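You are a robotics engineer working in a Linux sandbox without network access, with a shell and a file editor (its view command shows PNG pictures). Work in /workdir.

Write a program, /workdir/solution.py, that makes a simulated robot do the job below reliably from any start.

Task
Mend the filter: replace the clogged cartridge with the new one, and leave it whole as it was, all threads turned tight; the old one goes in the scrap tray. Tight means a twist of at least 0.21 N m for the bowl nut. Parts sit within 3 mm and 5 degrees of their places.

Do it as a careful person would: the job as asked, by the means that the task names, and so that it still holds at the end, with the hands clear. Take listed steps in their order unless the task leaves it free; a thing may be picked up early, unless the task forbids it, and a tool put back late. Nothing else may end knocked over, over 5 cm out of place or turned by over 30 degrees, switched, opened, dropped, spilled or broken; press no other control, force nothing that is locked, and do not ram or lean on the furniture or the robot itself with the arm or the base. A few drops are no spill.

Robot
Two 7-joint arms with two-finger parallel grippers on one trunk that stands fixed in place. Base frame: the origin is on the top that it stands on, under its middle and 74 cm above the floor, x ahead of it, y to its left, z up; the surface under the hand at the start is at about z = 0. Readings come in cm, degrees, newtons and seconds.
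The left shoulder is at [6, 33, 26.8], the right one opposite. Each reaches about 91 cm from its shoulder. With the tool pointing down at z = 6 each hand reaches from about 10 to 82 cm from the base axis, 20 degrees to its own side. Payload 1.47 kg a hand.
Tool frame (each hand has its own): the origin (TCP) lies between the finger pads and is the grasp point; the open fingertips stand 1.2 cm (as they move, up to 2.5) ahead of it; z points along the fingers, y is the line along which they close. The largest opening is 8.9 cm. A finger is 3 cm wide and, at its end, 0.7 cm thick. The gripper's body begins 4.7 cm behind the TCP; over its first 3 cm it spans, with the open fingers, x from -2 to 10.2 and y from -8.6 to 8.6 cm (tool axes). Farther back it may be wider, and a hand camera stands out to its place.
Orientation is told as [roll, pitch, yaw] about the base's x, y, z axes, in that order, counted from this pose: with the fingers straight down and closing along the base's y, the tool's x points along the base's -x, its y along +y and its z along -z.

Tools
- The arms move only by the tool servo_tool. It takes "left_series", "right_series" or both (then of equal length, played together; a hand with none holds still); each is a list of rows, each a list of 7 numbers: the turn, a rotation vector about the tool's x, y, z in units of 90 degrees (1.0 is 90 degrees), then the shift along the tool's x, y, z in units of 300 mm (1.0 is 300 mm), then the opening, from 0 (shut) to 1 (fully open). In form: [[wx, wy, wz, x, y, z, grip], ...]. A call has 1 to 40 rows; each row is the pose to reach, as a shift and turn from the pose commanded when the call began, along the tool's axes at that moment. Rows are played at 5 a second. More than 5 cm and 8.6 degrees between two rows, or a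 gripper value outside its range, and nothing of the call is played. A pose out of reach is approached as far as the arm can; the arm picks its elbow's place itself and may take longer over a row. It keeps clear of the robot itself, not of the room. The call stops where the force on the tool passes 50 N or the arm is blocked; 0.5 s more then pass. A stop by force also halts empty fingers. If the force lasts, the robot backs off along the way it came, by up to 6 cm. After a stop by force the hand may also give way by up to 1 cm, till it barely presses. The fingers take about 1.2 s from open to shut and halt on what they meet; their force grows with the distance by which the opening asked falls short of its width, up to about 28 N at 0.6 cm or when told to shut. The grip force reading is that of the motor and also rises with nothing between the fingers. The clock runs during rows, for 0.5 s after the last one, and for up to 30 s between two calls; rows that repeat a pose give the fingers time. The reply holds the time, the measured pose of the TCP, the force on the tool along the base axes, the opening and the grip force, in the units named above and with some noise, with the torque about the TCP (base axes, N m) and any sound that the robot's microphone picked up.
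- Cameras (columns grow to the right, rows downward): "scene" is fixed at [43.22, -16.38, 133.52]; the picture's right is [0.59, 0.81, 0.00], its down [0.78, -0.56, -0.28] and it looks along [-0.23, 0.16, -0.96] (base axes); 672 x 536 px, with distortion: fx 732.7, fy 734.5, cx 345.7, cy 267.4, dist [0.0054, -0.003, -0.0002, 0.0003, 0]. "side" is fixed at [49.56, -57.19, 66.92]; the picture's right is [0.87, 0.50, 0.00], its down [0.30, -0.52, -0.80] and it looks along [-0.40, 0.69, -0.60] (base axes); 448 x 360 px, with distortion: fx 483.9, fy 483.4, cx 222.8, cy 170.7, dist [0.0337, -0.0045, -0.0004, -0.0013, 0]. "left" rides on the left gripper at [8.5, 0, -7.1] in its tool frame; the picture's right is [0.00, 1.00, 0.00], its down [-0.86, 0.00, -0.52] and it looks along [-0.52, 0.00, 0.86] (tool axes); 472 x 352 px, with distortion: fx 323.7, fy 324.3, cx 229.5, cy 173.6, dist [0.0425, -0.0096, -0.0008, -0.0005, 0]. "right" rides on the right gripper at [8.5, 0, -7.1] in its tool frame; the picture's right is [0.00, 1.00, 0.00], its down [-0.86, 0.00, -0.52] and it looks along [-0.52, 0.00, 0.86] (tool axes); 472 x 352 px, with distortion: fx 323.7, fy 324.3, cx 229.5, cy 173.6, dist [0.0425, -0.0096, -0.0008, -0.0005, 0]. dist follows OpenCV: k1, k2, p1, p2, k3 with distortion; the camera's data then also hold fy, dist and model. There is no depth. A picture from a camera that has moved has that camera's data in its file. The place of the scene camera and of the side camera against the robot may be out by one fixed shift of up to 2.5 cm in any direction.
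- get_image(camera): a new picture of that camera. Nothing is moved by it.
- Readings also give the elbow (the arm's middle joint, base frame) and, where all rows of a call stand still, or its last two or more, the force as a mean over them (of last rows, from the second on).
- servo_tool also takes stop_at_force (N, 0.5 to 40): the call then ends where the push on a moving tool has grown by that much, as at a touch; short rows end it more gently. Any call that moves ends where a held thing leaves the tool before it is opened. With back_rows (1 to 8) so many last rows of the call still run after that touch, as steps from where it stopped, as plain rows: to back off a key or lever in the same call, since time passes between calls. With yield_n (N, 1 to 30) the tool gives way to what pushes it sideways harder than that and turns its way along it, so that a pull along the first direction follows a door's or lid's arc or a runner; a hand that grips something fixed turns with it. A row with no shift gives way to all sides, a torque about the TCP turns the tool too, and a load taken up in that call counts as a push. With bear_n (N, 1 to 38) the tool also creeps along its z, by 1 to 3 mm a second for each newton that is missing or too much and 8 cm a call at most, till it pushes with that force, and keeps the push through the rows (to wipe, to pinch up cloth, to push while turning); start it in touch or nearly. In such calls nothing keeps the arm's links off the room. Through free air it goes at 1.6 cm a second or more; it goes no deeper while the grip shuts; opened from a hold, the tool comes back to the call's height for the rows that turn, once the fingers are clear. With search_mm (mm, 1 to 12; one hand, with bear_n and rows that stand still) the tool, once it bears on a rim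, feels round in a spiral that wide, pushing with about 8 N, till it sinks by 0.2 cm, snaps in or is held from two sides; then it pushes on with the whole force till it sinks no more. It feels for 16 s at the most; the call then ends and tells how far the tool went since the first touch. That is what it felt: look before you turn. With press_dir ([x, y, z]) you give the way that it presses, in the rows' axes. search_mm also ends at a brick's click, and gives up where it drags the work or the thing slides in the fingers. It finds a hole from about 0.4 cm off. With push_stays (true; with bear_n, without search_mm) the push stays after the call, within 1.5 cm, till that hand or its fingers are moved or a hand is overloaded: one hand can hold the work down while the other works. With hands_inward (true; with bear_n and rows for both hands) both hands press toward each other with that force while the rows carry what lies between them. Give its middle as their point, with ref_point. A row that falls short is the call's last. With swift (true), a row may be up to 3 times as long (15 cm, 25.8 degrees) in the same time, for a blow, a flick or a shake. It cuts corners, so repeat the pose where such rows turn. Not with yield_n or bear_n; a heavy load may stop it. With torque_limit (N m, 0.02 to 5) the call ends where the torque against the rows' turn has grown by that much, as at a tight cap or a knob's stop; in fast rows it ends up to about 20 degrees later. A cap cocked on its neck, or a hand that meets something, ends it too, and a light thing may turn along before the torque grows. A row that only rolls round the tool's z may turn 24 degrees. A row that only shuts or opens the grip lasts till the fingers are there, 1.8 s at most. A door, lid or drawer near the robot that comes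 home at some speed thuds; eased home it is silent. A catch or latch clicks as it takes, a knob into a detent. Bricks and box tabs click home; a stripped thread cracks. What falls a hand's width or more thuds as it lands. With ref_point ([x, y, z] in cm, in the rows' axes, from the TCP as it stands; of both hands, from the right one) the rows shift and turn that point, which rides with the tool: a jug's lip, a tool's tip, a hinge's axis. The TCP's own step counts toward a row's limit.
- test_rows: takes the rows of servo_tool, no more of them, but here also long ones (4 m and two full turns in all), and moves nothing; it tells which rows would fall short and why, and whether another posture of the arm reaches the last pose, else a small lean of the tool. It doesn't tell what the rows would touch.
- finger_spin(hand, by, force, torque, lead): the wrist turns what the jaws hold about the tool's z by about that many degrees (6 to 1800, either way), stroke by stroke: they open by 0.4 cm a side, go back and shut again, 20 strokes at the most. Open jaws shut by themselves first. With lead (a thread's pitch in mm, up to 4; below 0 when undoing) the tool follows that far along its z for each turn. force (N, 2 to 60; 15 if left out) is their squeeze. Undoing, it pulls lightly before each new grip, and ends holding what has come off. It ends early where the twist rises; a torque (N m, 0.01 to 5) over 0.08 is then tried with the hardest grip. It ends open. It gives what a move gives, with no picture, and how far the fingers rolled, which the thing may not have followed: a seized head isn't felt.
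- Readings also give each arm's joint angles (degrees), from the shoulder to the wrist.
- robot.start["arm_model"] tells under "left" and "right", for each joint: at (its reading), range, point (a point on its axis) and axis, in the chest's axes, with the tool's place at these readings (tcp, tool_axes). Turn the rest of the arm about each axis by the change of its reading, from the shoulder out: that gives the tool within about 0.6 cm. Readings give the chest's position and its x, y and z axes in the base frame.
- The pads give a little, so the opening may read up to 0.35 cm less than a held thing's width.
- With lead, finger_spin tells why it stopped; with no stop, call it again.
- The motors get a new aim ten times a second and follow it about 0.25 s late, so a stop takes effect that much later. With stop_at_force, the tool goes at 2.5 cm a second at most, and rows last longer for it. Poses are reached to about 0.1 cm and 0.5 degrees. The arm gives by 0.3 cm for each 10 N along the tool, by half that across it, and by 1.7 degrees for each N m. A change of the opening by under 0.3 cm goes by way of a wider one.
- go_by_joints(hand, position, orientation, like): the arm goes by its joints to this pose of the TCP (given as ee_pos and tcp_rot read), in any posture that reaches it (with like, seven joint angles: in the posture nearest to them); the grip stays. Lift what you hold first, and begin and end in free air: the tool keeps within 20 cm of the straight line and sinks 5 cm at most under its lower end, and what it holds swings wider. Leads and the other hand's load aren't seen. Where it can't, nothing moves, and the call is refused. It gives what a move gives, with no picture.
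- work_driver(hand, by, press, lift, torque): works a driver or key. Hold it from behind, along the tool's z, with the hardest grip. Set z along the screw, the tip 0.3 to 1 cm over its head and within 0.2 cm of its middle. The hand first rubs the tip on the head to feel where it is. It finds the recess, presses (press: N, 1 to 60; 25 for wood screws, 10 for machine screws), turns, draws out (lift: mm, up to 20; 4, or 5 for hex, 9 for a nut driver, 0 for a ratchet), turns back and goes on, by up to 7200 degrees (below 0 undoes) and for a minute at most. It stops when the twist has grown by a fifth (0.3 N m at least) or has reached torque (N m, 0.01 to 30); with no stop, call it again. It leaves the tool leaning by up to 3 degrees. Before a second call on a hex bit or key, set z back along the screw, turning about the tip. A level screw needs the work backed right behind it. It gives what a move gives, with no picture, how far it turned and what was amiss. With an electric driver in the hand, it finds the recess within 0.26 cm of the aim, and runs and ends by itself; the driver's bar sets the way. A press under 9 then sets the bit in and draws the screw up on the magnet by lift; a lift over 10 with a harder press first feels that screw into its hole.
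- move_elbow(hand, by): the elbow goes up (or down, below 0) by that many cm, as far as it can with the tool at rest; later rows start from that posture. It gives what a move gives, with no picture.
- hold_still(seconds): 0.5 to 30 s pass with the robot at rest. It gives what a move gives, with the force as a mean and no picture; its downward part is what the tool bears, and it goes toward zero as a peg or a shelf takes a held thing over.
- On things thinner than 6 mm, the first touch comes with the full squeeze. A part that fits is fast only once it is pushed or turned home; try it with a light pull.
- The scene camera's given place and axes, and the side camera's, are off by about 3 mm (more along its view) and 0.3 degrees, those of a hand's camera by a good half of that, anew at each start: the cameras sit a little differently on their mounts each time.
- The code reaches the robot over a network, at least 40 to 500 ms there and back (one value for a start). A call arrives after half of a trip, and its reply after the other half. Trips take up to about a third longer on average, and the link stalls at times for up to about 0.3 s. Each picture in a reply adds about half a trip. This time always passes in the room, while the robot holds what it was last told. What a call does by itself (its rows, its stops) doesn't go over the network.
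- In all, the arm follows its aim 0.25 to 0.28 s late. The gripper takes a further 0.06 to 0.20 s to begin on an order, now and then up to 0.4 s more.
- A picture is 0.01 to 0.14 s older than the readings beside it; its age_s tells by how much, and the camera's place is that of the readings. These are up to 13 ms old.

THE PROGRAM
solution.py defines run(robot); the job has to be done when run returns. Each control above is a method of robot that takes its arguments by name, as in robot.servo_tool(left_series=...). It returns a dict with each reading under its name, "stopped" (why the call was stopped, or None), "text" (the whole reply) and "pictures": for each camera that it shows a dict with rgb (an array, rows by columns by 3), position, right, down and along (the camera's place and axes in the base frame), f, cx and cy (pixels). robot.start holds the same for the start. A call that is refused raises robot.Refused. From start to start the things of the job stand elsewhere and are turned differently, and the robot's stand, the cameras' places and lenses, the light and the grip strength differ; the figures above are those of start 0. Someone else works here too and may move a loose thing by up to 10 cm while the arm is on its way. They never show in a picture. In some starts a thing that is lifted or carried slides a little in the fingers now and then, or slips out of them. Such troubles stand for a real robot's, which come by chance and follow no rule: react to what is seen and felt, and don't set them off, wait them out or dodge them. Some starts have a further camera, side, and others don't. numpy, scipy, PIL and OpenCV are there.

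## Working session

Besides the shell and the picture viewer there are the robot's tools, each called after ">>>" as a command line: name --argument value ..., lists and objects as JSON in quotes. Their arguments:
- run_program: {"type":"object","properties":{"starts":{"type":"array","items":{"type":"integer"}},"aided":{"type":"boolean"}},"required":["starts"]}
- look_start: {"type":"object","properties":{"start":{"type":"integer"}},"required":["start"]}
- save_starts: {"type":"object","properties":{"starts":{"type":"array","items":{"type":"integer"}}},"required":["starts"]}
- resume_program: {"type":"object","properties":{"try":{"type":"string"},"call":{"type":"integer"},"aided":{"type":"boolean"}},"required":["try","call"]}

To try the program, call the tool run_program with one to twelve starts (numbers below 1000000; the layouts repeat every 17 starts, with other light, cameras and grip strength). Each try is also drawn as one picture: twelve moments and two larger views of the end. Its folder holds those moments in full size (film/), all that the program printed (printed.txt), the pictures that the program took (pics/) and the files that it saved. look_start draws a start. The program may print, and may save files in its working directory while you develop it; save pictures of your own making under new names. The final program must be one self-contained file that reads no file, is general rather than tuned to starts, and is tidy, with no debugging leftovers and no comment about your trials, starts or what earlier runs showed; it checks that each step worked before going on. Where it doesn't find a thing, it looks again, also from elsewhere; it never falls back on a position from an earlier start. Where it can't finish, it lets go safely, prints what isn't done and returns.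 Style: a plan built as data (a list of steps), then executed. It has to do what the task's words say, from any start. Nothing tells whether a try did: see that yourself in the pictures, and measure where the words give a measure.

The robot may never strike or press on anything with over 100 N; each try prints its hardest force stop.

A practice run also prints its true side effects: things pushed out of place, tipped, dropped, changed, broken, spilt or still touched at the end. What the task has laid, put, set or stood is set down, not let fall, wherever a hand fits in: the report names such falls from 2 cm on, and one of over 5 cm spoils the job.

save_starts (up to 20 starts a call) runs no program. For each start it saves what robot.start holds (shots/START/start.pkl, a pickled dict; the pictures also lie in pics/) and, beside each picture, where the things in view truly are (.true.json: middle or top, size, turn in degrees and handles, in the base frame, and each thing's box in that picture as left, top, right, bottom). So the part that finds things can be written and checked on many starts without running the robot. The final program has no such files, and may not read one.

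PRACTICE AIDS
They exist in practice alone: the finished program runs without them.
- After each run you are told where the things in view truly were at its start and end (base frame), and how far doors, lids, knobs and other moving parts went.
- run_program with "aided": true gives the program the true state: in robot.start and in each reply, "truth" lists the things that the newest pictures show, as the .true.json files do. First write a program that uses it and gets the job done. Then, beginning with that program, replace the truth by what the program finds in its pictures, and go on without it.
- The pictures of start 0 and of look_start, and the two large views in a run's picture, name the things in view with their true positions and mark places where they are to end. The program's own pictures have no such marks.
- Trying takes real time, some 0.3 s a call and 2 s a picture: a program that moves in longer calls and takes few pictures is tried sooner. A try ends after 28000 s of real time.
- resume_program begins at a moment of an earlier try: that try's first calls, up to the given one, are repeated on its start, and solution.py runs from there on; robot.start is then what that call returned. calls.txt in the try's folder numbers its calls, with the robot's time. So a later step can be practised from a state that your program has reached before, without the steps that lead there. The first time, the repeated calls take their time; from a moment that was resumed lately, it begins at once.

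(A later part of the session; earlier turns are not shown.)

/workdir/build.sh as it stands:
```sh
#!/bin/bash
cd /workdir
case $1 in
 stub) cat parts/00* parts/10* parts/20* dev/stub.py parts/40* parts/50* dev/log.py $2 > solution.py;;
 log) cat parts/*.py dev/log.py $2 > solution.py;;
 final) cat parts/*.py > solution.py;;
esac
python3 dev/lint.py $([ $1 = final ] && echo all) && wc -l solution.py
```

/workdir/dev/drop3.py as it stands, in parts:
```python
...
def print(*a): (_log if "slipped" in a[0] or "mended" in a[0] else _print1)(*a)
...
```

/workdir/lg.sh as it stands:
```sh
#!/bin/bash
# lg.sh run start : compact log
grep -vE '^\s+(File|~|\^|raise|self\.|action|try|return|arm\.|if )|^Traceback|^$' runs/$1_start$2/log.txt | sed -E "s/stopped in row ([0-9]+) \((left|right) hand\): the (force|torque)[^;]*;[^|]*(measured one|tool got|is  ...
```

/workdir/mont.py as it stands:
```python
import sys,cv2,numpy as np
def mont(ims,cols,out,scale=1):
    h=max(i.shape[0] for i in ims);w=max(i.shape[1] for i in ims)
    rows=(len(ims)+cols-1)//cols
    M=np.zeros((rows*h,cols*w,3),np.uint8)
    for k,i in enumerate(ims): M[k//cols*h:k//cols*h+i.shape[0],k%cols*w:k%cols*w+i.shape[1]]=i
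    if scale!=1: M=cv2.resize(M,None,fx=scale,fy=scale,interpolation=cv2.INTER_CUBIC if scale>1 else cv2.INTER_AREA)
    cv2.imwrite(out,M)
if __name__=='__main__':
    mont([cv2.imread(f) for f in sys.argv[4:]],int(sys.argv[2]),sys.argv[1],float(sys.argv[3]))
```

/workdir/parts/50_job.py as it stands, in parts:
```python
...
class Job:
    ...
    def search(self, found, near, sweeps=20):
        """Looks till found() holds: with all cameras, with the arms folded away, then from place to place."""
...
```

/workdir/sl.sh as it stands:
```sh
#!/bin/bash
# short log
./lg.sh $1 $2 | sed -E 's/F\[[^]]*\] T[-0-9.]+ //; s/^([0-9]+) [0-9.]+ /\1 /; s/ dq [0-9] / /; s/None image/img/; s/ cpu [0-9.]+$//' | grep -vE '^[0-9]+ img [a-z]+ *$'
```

```bash
cd /workdir; grep -h -o "heard: [a-z ,]*" runs/*/log.txt | sort | uniq -c; python3 - <<'E'
import glob,re
out=[]
for f in sorted(glob.glob('runs/*/log.txt')):
    T=[float(m[1]) for l in open(f) if (m:=re.search(r'\] T([-0-9.]+) ',l))]
    if T: out.append((max(map(abs,T)),f.split('/')[1]))
print(sorted(out)[-8:])
E
./lg.sh 046 537 | tail -24 | cut -c1-130; ./sl.sh 046 539 | grep -B14 -A1 "does not show" | cut -c1-150
```

```text
      2 heard: thud 
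      9 heard: thud bowl n
      7 heard: thud clogge
     11 heard: thud filter
     14 heard: thud new ca
      1 heard: thud, thud 
      1 heard: thud, thud clogge
      1 heard: thud, thud filter
[(0.47, '039_start514'), (0.48, '046_start537'), (0.49, '028_start312'), (0.49, '029_start315'), (0.51, '026_start204'), (0.51, '028_start308'), (0.6, '021_start4'), (0.64, '021_start5')]
391 564.8 servo l [45.09,10.96,12.94] [-0.1,-0.2,-167.7] F[-0.2,-0.3,-0.2] T-0.01 w5.13/0.1 sf6 
392 565.6 servo l [45.05,10.85,13.15] [-0.1,-0.2,-167.8] F[0.0,-0.6,0.6] T0.03 w5.13/0.1 
393 566.9 servo l [44.96,10.96,13.18] [0.0,0.0,-167.6] F[-1.9,3.1,1.2] T-0.02 w2.92/28.0 
394 567.7 servo l [44.96,10.96,13.18] [0.0,0.0,-170.1] F[-3.0,4.5,2.1] T0.08 w2.92/28.2 bowl n[45.0,11.0,11.2] y-157 t0
395 568.5 servo l [44.95,10.97,13.18] [0.1,0.0,-173.2] F[1.8,2.3,0.0] T0.14 w2.92/27.9 bowl n[45.0,11.0,11.2] y-160 t0
396 569.2 servo l [44.95,10.97,13.18] [0.0,0.1,-176.3] F[-0.2,1.4,1.7] T0.16 w2.92/27.7 bowl n[45.0,11.0,11.2] y-163 t0
397 570.0 servo l [44.95,10.97,13.18] [0.0,0.1,-179.1] F[2.3,2.1,-0.1] T0.11 w2.92/28.3 bowl n[45.0,11.0,11.2] y-166 t0
398 570.8 servo l [44.95,10.97,13.18] [0.0,0.1,177.9] F[-0.9,1.0,0.9] T0.13 w2.92/28.0 bowl n[45.0,11.0,11.2] y-169 t0
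399 571.5 servo l [44.95,10.97,13.18] [-0.1,0.1,175.1] F[0.0,2.1,1.0] T0.27 w2.92/27.7 bowl n[45.0,11.0,11.2] y-171 t0
400 572.3 servo l [44.94,10.97,13.18] [-0.2,0.1,171.9] F[-1.9,3.6,1.5] T0.3 w2.92/28.1 bowl n[45.0,11.0,11.2] y-174 t0
401 573.1 servo l [44.93,10.97,13.18] [-0.2,0.1,169.2] F[-0.3,3.5,3.6] T0.33 w2.87/27.4 bowl n[45.0,11.0,11.2] y-176 t0
402 573.8 servo l [44.94,10.98,13.18] [-0.2,0.1,166.3] F[-0.4,0.5,3.5] T0.32 w2.87/27.6 bowl n[45.0,11.0,11.2] y-179 t0
403 574.6 servo l [44.94,10.98,13.17] [-0.1,0.1,163.1] F[0.1,1.8,0.9] T0.32 w2.87/27.8 bowl n[45.0,11.0,11.2] y179 t0
404 575.4 servo l [44.93,10.99,13.17] [-0.2,0.1,160.2] F[0.7,3.1,3.0] T0.48 w2.93/27.6 bowl n[45.0,11.0,11.2] y176 t0
405 576.2 servo l [44.92,11.0,13.16] [-0.1,0.1,157.3] F[0.6,2.6,2.0] T0.47 w2.93/27.6 bowl n[45.0,11.0,11.2] y174 t0
The bowl nut took a twist of 0.47 N m.
406 577.4 servo l [44.87,10.96,13.05] [-0.1,0.1,156.2] F[-0.2,-0.5,-0.8] T0.0 w5.12/0.1 
407 578.8 servo l [44.92,10.92,17.01] [-0.2,0.1,156.2] F[-0.5,0.1,0.2] T-0.01 w5.12/0.0 
408 None image left 
 on_rod left bowl nu -> 10.27
STEP take the hands clear
409 580.1 go_by l [43.04,18.03,28.19] [-2.0,0.4,163.8] F[-0.9,0.1,0.0] T0.0 w5.12/0.0 q[14,-16,8,124,0,71,6] dq 0 
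410 581.2 go_by l [36.68,24.79,37.87] [-0.1,0.3,171.1] F[0.2,-0.5,-0.4] T0.02 w5.12/0.2 q[14,-30,1,120,0,90,6] dq 1 
The filter is mended,and the clogged cartridge is in the scrap tray.
287 servo l [1.76,-17.31,4.95] [-0.2,-0.5,164.9] w6.11/0.0 
288 servo l [1.68,-17.34,4.99] [-0.2,-0.6,164.9] w3.94/28.3 
 SLIDE new cartridge True -0.51 -0.4 -0.6
289 servo l [1.7,-17.38,12.04] [-0.2,-0.6,164.9] w3.94/28.0 sf15 new ca[2.1,-17.5,9.8] y-26 t0
290 go_by l [6.36,-11.63,17.05] [-1.0,2.4,152.5] w3.94/28.1 q[86,-1,5,128,-3,53,65] dq 11 new ca[6.8,-11.8,14.8] y-38 t3
291 go_by l [9.01,-4.99,19.65] [0.0,0.0,139.9] w3.94/28.1 q[100,-15,-14,138,-4,57,49] new ca[9.3,-5.2,17.4] y-51 t1
292 servo l [9.02,-4.96,19.15] [-0.2,-0.1,140.0] w3.94/27.9 sf5 new ca[9.3,-5.2,16.9] y-51 t1
293 servo l [8.97,-4.9,17.71] [-0.1,0.0,140.0] w3.94/27.9 sf5 new ca[9.3,-5.2,15.5] y-51 t1
294 servo l [9.06,-4.98,17.97] [-0.1,0.0,140.0] w3.94/27.8 new ca[9.4,-5.2,15.7] y-51 t1
295 servo l [9.03,-5.01,11.64] [-0.1,0.0,140.0] w3.94/27.7 sf4 new ca[9.3,-5.3,9.4] y-51 t1
296 servo l [9.05,-5.05,9.8] [-0.2,0.0,140.0] w3.94/28.1 sf3 STOP row18 
297 servo l [9.05,-5.05,9.79] [-0.2,-0.1,140.0] w6.13/0.0 new ca[9.4,-5.4,7.5] y-51 t1
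298 servo l [9.2,-5.03,16.54] [-0.1,0.0,139.9] w6.13/0.1 
 on_rod left new car -> None
Trying to fit the new cartridge: the new cartridge does not show on the rod.
300 hold_ l [9.21,-5.04,16.53] [-0.2,0.0,140.0] w6.13/0.0 {'seconds': 2} 
```

```bash
cd /workdir && ./build.sh final && cp solution.py dev/final_v4.py && diff dev/final_v3.py solution.py; grep -n -i "open(\|pickle\|truth\|debug\|practice\|trial" solution.py
```

```text
unused ['beads'] ['run']
long []
1831 solution.py
906a907,909
>         def worth(found):
>             return found[0] - 0.12 * norm(found[1].centre - expected.centre)
> 
908,910c911,913
<         expected = hold.carried(*tool)
<         fits = [fit(view, part, expected, (0.5, 0.5, 8), 0.8)]
<         if fits[0][0] < 0.6:
---
>         expected, slack = hold.carried(*tool), (0.5, 0.5, 8)
>         quality, pose = fit(view, part, expected, slack, 0.8)
>         if quality < 0.6 or norm(pose.centre - expected.centre) > 0.25:
912,914c915,917
<                        for x in (-0.7, 0, 0.7) for z in (0, 0.8, 1.6) for swing in (-20, 0, 20)]
<             fits += [fit(view, part, guess, (0.5, 0.5, 8), 0.6) for guess in guesses]
<         quality, pose = max(fits, key=lambda found: found[0] - 0.12 * norm(found[1].centre - expected.centre))
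---
>                        for x, z, swing in product((-1.2, -0.6, 0, 0.6, 1.2), (-0.8, 0, 0.8, 1.6), (-20, 0, 20))]
>             fits = sorted([(quality, pose)] + [fit(view, part, guess, slack, 0.6) for guess in guesses], key=worth)
>             quality, pose = max(fits + [fit(view, part, pose, slack, 0.6) for _, pose in fits[-4:]], key=worth)
1715a1719,1720
>             if self.off_axis(arm.hold.carried(*arm.aim).centre) > 0.5:
>                 raise Setback(f"the {part.name} slid in the fingers")
```

>>> run_program --starts '[1117,1118,1119,1120,1121,1122,1123,1125,1126,1129,1130,1133]'

```text
start 1117: the program ran to its end; ended at 1048 s after 559 calls; force stops 0; side effects: none; picture: runs/047_start1117/film.png
truly, at the start (base frame, cm): new cartridge middle [2.0, -17.4, 2.8], turned -26.0 degrees; filter bowl middle [9.0, -5.0, 7.2], turned -90.0 degrees; bowl nut middle [9.0, -5.0, 11.2], turned -90.0 degrees; clogged cartridge middle [9.0, -5.0, 6.8], turned -90.0 degrees; scrap top [10.0, 17.0, 0.4], turned -90.0 degrees; vacuum filter leaflet middle [40.9, -9.6, 13.3], turned -107.0 degrees
truly, at the end (base frame, cm): new cartridge middle [9.0, -5.0, 6.8], turned 90.0 degrees; filter bowl middle [9.1, -5.1, 7.2], turned -91.0 degrees; bowl nut middle [9.0, -5.0, 11.2], turned -12.0 degrees; clogged cartridge middle [9.9, 16.9, 3.2], turned -55.0 degrees; scrap top [10.0, 17.0, 0.4], turned -90.0 degrees; vacuum filter leaflet middle [40.9, -9.6, 13.3], turned -107.0 degrees; scrap tray middle [10.0, 17.0, 1.8], turned -90.0 degrees
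Trying to fit the new cartridge: the new cartridge slipped out of the fingers.
The bowl nut took a twist of 0.34 N m.
The filter is mended, and the clogged cartridge is in the scrap tray.

start 1118: the program ran to its end; ended at 601 s after 396 calls; force stops 0; side effects: none; picture: runs/047_start1118/film.png
truly, at the start (base frame, cm): new cartridge middle [30.0, 24.1, 2.8], turned 134.0 degrees; filter bowl middle [16.0, 10.0, 7.2], turned 90.0 degrees; bowl nut middle [16.0, 10.0, 11.2], turned 90.0 degrees; clogged cartridge middle [16.0, 10.0, 6.8], turned 90.0 degrees; scrap top [15.0, -12.0, 0.4], turned 90.0 degrees; scrap tray middle [15.0, -12.0, 1.8], turned 90.0 degrees
truly, at the end (base frame, cm): new cartridge middle [16.0, 10.0, 6.8], turned 89.0 degrees; filter bowl middle [16.0, 9.9, 7.2], turned 101.0 degrees; bowl nut middle [16.0, 10.0, 11.2], turned -122.0 degrees; clogged cartridge middle [15.2, -12.4, 3.2], turned 69.0 degrees; scrap top [15.0, -12.0, 0.4], turned 90.0 degrees
The bowl nut took a twist of 0.39 N m.
The filter is mended, and the clogged cartridge is in the scrap tray.

start 1119: the program ran to its end; ended at 804 s after 430 calls; force stops 0; side effects: none; picture: runs/047_start1119/film.png
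truly, at the start (base frame, cm): new cartridge middle [19.8, -44.4, 2.8], turned -165.0 degrees; filter bowl middle [19.0, -25.0, 7.2], turned -90.0 degrees; bowl nut middle [19.0, -25.0, 11.2], turned -90.0 degrees; clogged cartridge middle [19.0, -25.0, 6.8], turned -90.0 degrees; scrap top [20.0, -3.0, 0.4], turned -90.0 degrees; vacuum filter leaflet middle [46.0, -33.4, 13.3], turned -92.0 degrees; scrap tray middle [20.0, -3.0, 1.8], turned -90.0 degrees
truly, at the end (base frame, cm): new cartridge middle [19.1, -25.0, 6.8], turned 15.0 degrees; filter bowl middle [19.1, -25.0, 7.2], turned -90.0 degrees; bowl nut middle [19.0, -25.0, 11.2], turned -103.0 degrees; clogged cartridge middle [19.9, -2.7, 3.2], turned -71.0 degrees; scrap top [20.0, -3.0, 0.4], turned -90.0 degrees
The bowl nut took a twist of 0.34 N m.
The filter is mended, and the clogged cartridge is in the scrap tray.

start 1120: the program ran to its end; ended at 651 s after 389 calls; force stops 0; side effects: none; picture: runs/047_start1120/film.png
truly, at the start (base frame, cm): new cartridge middle [35.8, 20.6, 2.8], turned 31.0 degrees; filter bowl middle [45.0, 11.0, 7.2], turned -180.0 degrees; bowl nut middle [45.0, 11.0, 11.2], turned -180.0 degrees; clogged cartridge middle [45.0, 11.0, 6.8], turned 180.0 degrees; scrap top [67.0, 10.0, 0.4], turned 180.0 degrees; vacuum filter leaflet middle [40.2, -13.9, 13.3], turned 176.0 degrees
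truly, at the end (base frame, cm): new cartridge middle [44.9, 11.0, 6.8], turned 41.0 degrees; filter bowl middle [45.1, 11.0, 7.2], turned 173.0 degrees; bowl nut middle [45.0, 11.0, 11.2], turned -165.0 degrees; clogged cartridge middle [67.1, 10.0, 3.2], turned -180.0 degrees; scrap top [67.0, 10.0, 0.4], turned -180.0 degrees; vacuum filter leaflet middle [40.2, -13.9, 13.3], turned 176.0 degrees
The bowl nut took a twist of 0.42 N m.
The filter is mended, and the clogged cartridge is in the scrap tray.

start 1121: the program ran to its end; ended at 634 s after 429 calls; force stops 0; side effects: none; picture: runs/047_start1121/film.png
truly, at the start (base frame, cm): new cartridge middle [26.6, -54.4, 2.8], turned 100.0 degrees; filter bowl middle [19.0, -25.0, 7.2], turned -90.0 degrees; bowl nut middle [19.0, -25.0, 11.2], turned -90.0 degrees; clogged cartridge middle [19.0, -25.0, 6.8], turned -90.0 degrees; scrap top [20.0, -3.0, 0.4], turned -90.0 degrees; vacuum filter leaflet middle [46.0, -19.2, 13.3], turned -86.0 degrees; scrap tray middle [20.0, -3.0, 1.8], turned -90.0 degrees
truly, at the end (base frame, cm): new cartridge middle [19.0, -25.0, 6.8], turned 145.0 degrees; filter bowl middle [19.1, -25.0, 7.2], turned -75.0 degrees; bowl nut middle [19.0, -25.0, 11.2], turned -75.0 degrees; clogged cartridge middle [20.0, -2.8, 3.2], turned -80.0 degrees; scrap top [20.0, -3.0, 0.4], turned -90.0 degrees
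The bowl nut took a twist of 0.35 N m.
The filter is mended, and the clogged cartridge is in the scrap tray.

start 1122: the program ran to its end; ended at 705 s after 405 calls; force stops 0; side effects: none; picture: runs/047_start1122/film.png
truly, at the start (base frame, cm): new cartridge middle [10.3, 20.6, 2.8], turned -147.0 degrees; filter bowl middle [16.0, 5.0, 7.2], turned 90.0 degrees; bowl nut middle [16.0, 5.0, 11.2], turned 90.0 degrees; clogged cartridge middle [16.0, 5.0, 6.8], turned 90.0 degrees; scrap top [15.0, -17.0, 0.4], turned 90.0 degrees; scrap tray middle [15.0, -17.0, 1.8], turned 90.0 degrees
truly, at the end (base frame, cm): new cartridge middle [16.1, 4.9, 6.8], turned 84.0 degrees; filter bowl middle [16.0, 4.9, 7.2], turned 80.0 degrees; bowl nut middle [16.0, 5.0, 11.2], turned 119.0 degrees; clogged cartridge middle [15.1, -17.4, 3.2], turned 70.0 degrees; scrap top [15.0, -17.0, 0.4], turned 90.0 degrees; vacuum filter leaflet middle [-22.7, 14.5, 13.3], turned 83.0 degrees
The bowl nut took a twist of 0.36 N m.
The filter is mended, and the clogged cartridge is in the scrap tray.

start 1123: the program ran to its end; ended at 546 s after 400 calls; force stops 0; side effects: none; picture: runs/047_start1123/film.png
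truly, at the start (base frame, cm): new cartridge middle [20.5, 7.3, 2.8], turned 99.0 degrees; filter bowl middle [45.0, 11.0, 7.2], turned -180.0 degrees; bowl nut middle [45.0, 11.0, 11.2], turned -180.0 degrees; clogged cartridge middle [45.0, 11.0, 6.8], turned 180.0 degrees; scrap top [67.0, 10.0, 0.4], turned 180.0 degrees; vacuum filter leaflet middle [57.3, -23.8, 13.3], turned -170.0 degrees
truly, at the end (base frame, cm): new cartridge middle [45.1, 11.0, 6.8], turned 124.0 degrees; filter bowl middle [45.1, 10.9, 7.2], turned -169.0 degrees; bowl nut middle [45.0, 11.0, 11.2], turned 165.0 degrees; clogged cartridge middle [67.2, 10.2, 3.2], turned -170.0 degrees; scrap top [67.0, 10.0, 0.4], turned 180.0 degrees; vacuum filter leaflet middle [57.3, -23.8, 13.3], turned -170.0 degrees
The bowl nut took a twist of 0.35 N m.
The filter is mended, and the clogged cartridge is in the scrap tray.

start 1125: the program ran to its end; ended at 910 s after 556 calls; force stops 0; side effects: none; picture: runs/047_start1125/film.png
truly, at the start (base frame, cm): new cartridge middle [37.0, -37.6, 2.8], turned -125.0 degrees; filter bowl middle [19.0, -25.0, 7.2], turned -90.0 degrees; bowl nut middle [19.0, -25.0, 11.2], turned -90.0 degrees; clogged cartridge middle [19.0, -25.0, 6.8], turned -90.0 degrees; scrap top [20.0, -3.0, 0.4], turned -90.0 degrees; vacuum filter leaflet middle [57.5, -21.6, 13.3], turned -79.0 degrees; scrap tray middle [20.0, -3.0, 1.8], turned -90.0 degrees
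truly, at the end (base frame, cm): new cartridge middle [18.9, -25.0, 6.8], turned -80.0 degrees; filter bowl middle [19.1, -25.0, 7.2], turned -109.0 degrees; bowl nut middle [19.0, -25.0, 11.2], turned -51.0 degrees; clogged cartridge middle [19.4, -2.8, 3.2], turned -100.0 degrees; scrap top [20.0, -3.0, 0.4], turned -90.0 degrees
The bowl nut took a twist of 0.37 N m.
The filter is mended, and the clogged cartridge is in the scrap tray.

start 1126: the program ran to its end; ended at 600 s after 408 calls; force stops 0; side effects: none; picture: runs/047_start1126/film.png
truly, at the start (base frame, cm): new cartridge middle [20.5, -46.8, 2.8], turned -43.0 degrees; filter bowl middle [24.0, -30.0, 7.2], turned -90.0 degrees; bowl nut middle [24.0, -30.0, 11.2], turned -90.0 degrees; clogged cartridge middle [24.0, -30.0, 6.8], turned -90.0 degrees; scrap top [25.0, -8.0, 0.4], turned -90.0 degrees; vacuum filter leaflet middle [51.0, -42.7, 13.3], turned -79.0 degrees; scrap tray middle [25.0, -8.0, 1.8], turned -90.0 degrees
truly, at the end (base frame, cm): new cartridge middle [24.0, -30.0, 6.8], turned 146.0 degrees; filter bowl middle [24.1, -30.0, 7.2], turned -80.0 degrees; bowl nut middle [24.0, -30.0, 11.2], turned -105.0 degrees; clogged cartridge middle [25.3, -7.8, 3.2], turned -86.0 degrees; scrap top [25.0, -8.0, 0.4], turned -90.0 degrees
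The bowl nut took a twist of 0.37 N m.
The filter is mended, and the clogged cartridge is in the scrap tray.

start 1129: the program ran to its end; ended at 619 s after 422 calls; force stops 0; side effects: none; picture: runs/047_start1129/film.png
truly, at the start (base frame, cm): new cartridge middle [23.3, 31.6, 2.8], turned -26.0 degrees; filter bowl middle [31.1, 25.5, 7.2], turned -135.0 degrees; bowl nut middle [31.1, 25.5, 11.2], turned -135.0 degrees; clogged cartridge middle [31.1, 25.5, 6.8], turned -135.0 degrees; scrap top [47.4, 40.3, 0.4], turned -135.0 degrees; vacuum filter leaflet middle [62.3, 12.7, 13.3], turned -119.0 degrees; scrap tray middle [47.4, 40.3, 1.8], turned -135.0 degrees
truly, at the end (base frame, cm): new cartridge middle [31.2, 25.5, 6.8], turned -32.0 degrees; filter bowl middle [31.1, 25.5, 7.2], turned -129.0 degrees; bowl nut middle [31.1, 25.5, 11.2], turned -92.0 degrees; clogged cartridge middle [47.4, 40.6, 3.2], turned -110.0 degrees; scrap top [47.4, 40.3, 0.4], turned -135.0 degrees
The bowl nut took a twist of 0.34 N m.
The filter is mended, and the clogged cartridge is in the scrap tray.

start 1130: the program ran to its end; ended at 725 s after 413 calls; force stops 0; side effects: none; picture: runs/047_start1130/film.png
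truly, at the start (base frame, cm): new cartridge middle [18.1, -51.7, 2.8], turned -111.0 degrees; filter bowl middle [24.0, -30.0, 7.2], turned -90.0 degrees; bowl nut middle [24.0, -30.0, 11.2], turned -90.0 degrees; clogged cartridge middle [24.0, -30.0, 6.8], turned -90.0 degrees; scrap top [25.0, -8.0, 0.4], turned -90.0 degrees; vacuum filter leaflet middle [60.7, -41.3, 13.3], turned -109.0 degrees; scrap tray middle [25.0, -8.0, 1.8], turned -90.0 degrees
truly, at the end (base frame, cm): new cartridge middle [24.0, -30.0, 6.8], turned -76.0 degrees; filter bowl middle [24.1, -30.0, 7.2], turned -100.0 degrees; bowl nut middle [24.0, -30.0, 11.2], turned -163.0 degrees; clogged cartridge middle [24.8, -7.8, 3.2], turned -75.0 degrees; scrap top [25.0, -8.0, 0.4], turned -90.0 degrees
Trying to unscrew the bowl nut and set it aside: the bowl nut slipped out of the fingers.
The bowl nut took a twist of 0.34 N m.
The filter is mended, and the clogged cartridge is in the scrap tray.

start 1133: the program ran to its end; ended at 859 s after 454 calls; force stops 0; side effects: none; picture: runs/047_start1133/film.png
truly, at the start (base frame, cm): new cartridge middle [23.2, -44.1, 2.8], turned 162.0 degrees; filter bowl middle [24.0, -30.0, 7.2], turned -90.0 degrees; bowl nut middle [24.0, -30.0, 11.2], turned -90.0 degrees; clogged cartridge middle [24.0, -30.0, 6.8], turned -90.0 degrees; scrap top [25.0, -8.0, 0.4], turned -90.0 degrees; vacuum filter leaflet middle [58.1, -34.7, 13.3], turned -77.0 degrees; scrap tray middle [25.0, -8.0, 1.8], turned -90.0 degrees
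truly, at the end (base frame, cm): new cartridge middle [24.1, -30.0, 6.8], turned -27.0 degrees; filter bowl middle [24.0, -29.9, 7.2], turned -80.0 degrees; bowl nut middle [24.0, -30.0, 11.2], turned -140.0 degrees; clogged cartridge middle [24.9, -7.7, 3.2], turned -75.0 degrees; scrap top [25.0, -8.0, 0.4], turned -90.0 degrees
The bowl nut took a twist of 0.41 N m.
The filter is mended, and the clogged cartridge is in the scrap tray.
```

```bash
cd /workdir && cmp solution.py dev/final_v4.py && cmp solution.py runs/047_start1133/solution.py && echo same; python3 - <<'E'
import glob,cv2,sys,os
from mont import mont
A=[];B=[]
for d in sorted(glob.glob('runs/047_start*')):
    a=cv2.resize(cv2.imread(sorted(glob.glob(d+'/film/*.png'))[-1]),(250,200),interpolation=cv2.INTER_AREA)
    cv2.putText(a,d[-4:],(4,16),0,.55,(0,255,255),2);A.append(a)
    f=sorted([f for f in glob.glob(d+'/pics/*.png') if 'left' in f or 'right' in f],key=lambda f:int(os.path.basename(f).split('_')[0]))[-1]
    B.append(cv2.resize(cv2.imread(f)[60:300,80:380],(250,200),interpolation=cv2.INTER_AREA))
mont(A[:6]+B[:6]+A[6:]+B[6:],6,'v/a.png')
E
```

```text
same
```

View /workdir/v/a.png

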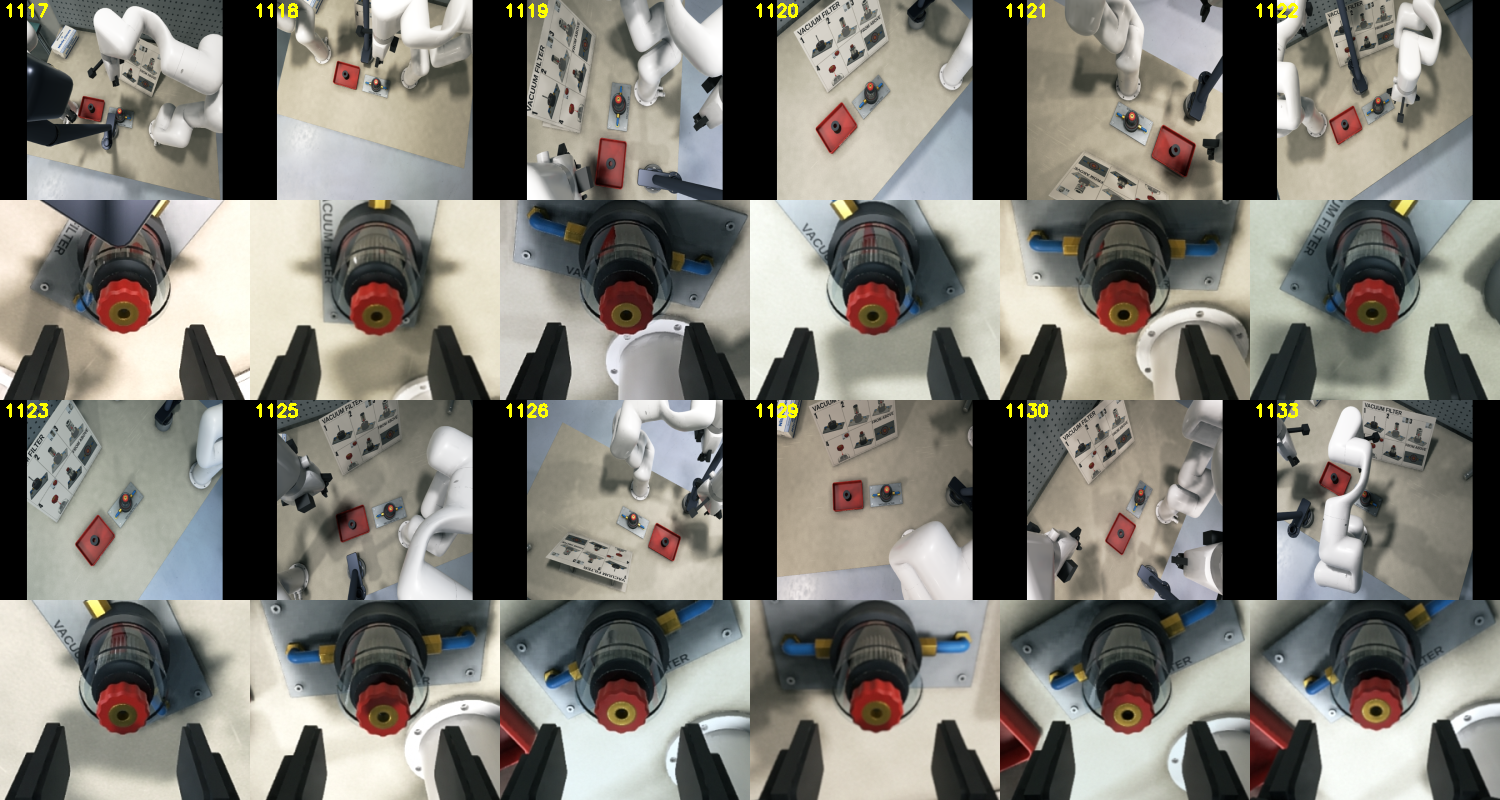

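```bash
cd /workdir && cmp solution.py dev/final_v4.py && echo same && python3 -m py_compile solution.py && echo compiles && wc -l solution.py && grep -nE "open\(|pickle|imwrite|np\.load|np\.save|truth" solution.py; ls runs | tail -3; ls runs/047 | head -20
```

```text
same
compiles
1831 solution.py
047_start1129
047_start1130
047_start1133ls: cannot access 'runs/047': No such file or directory
```

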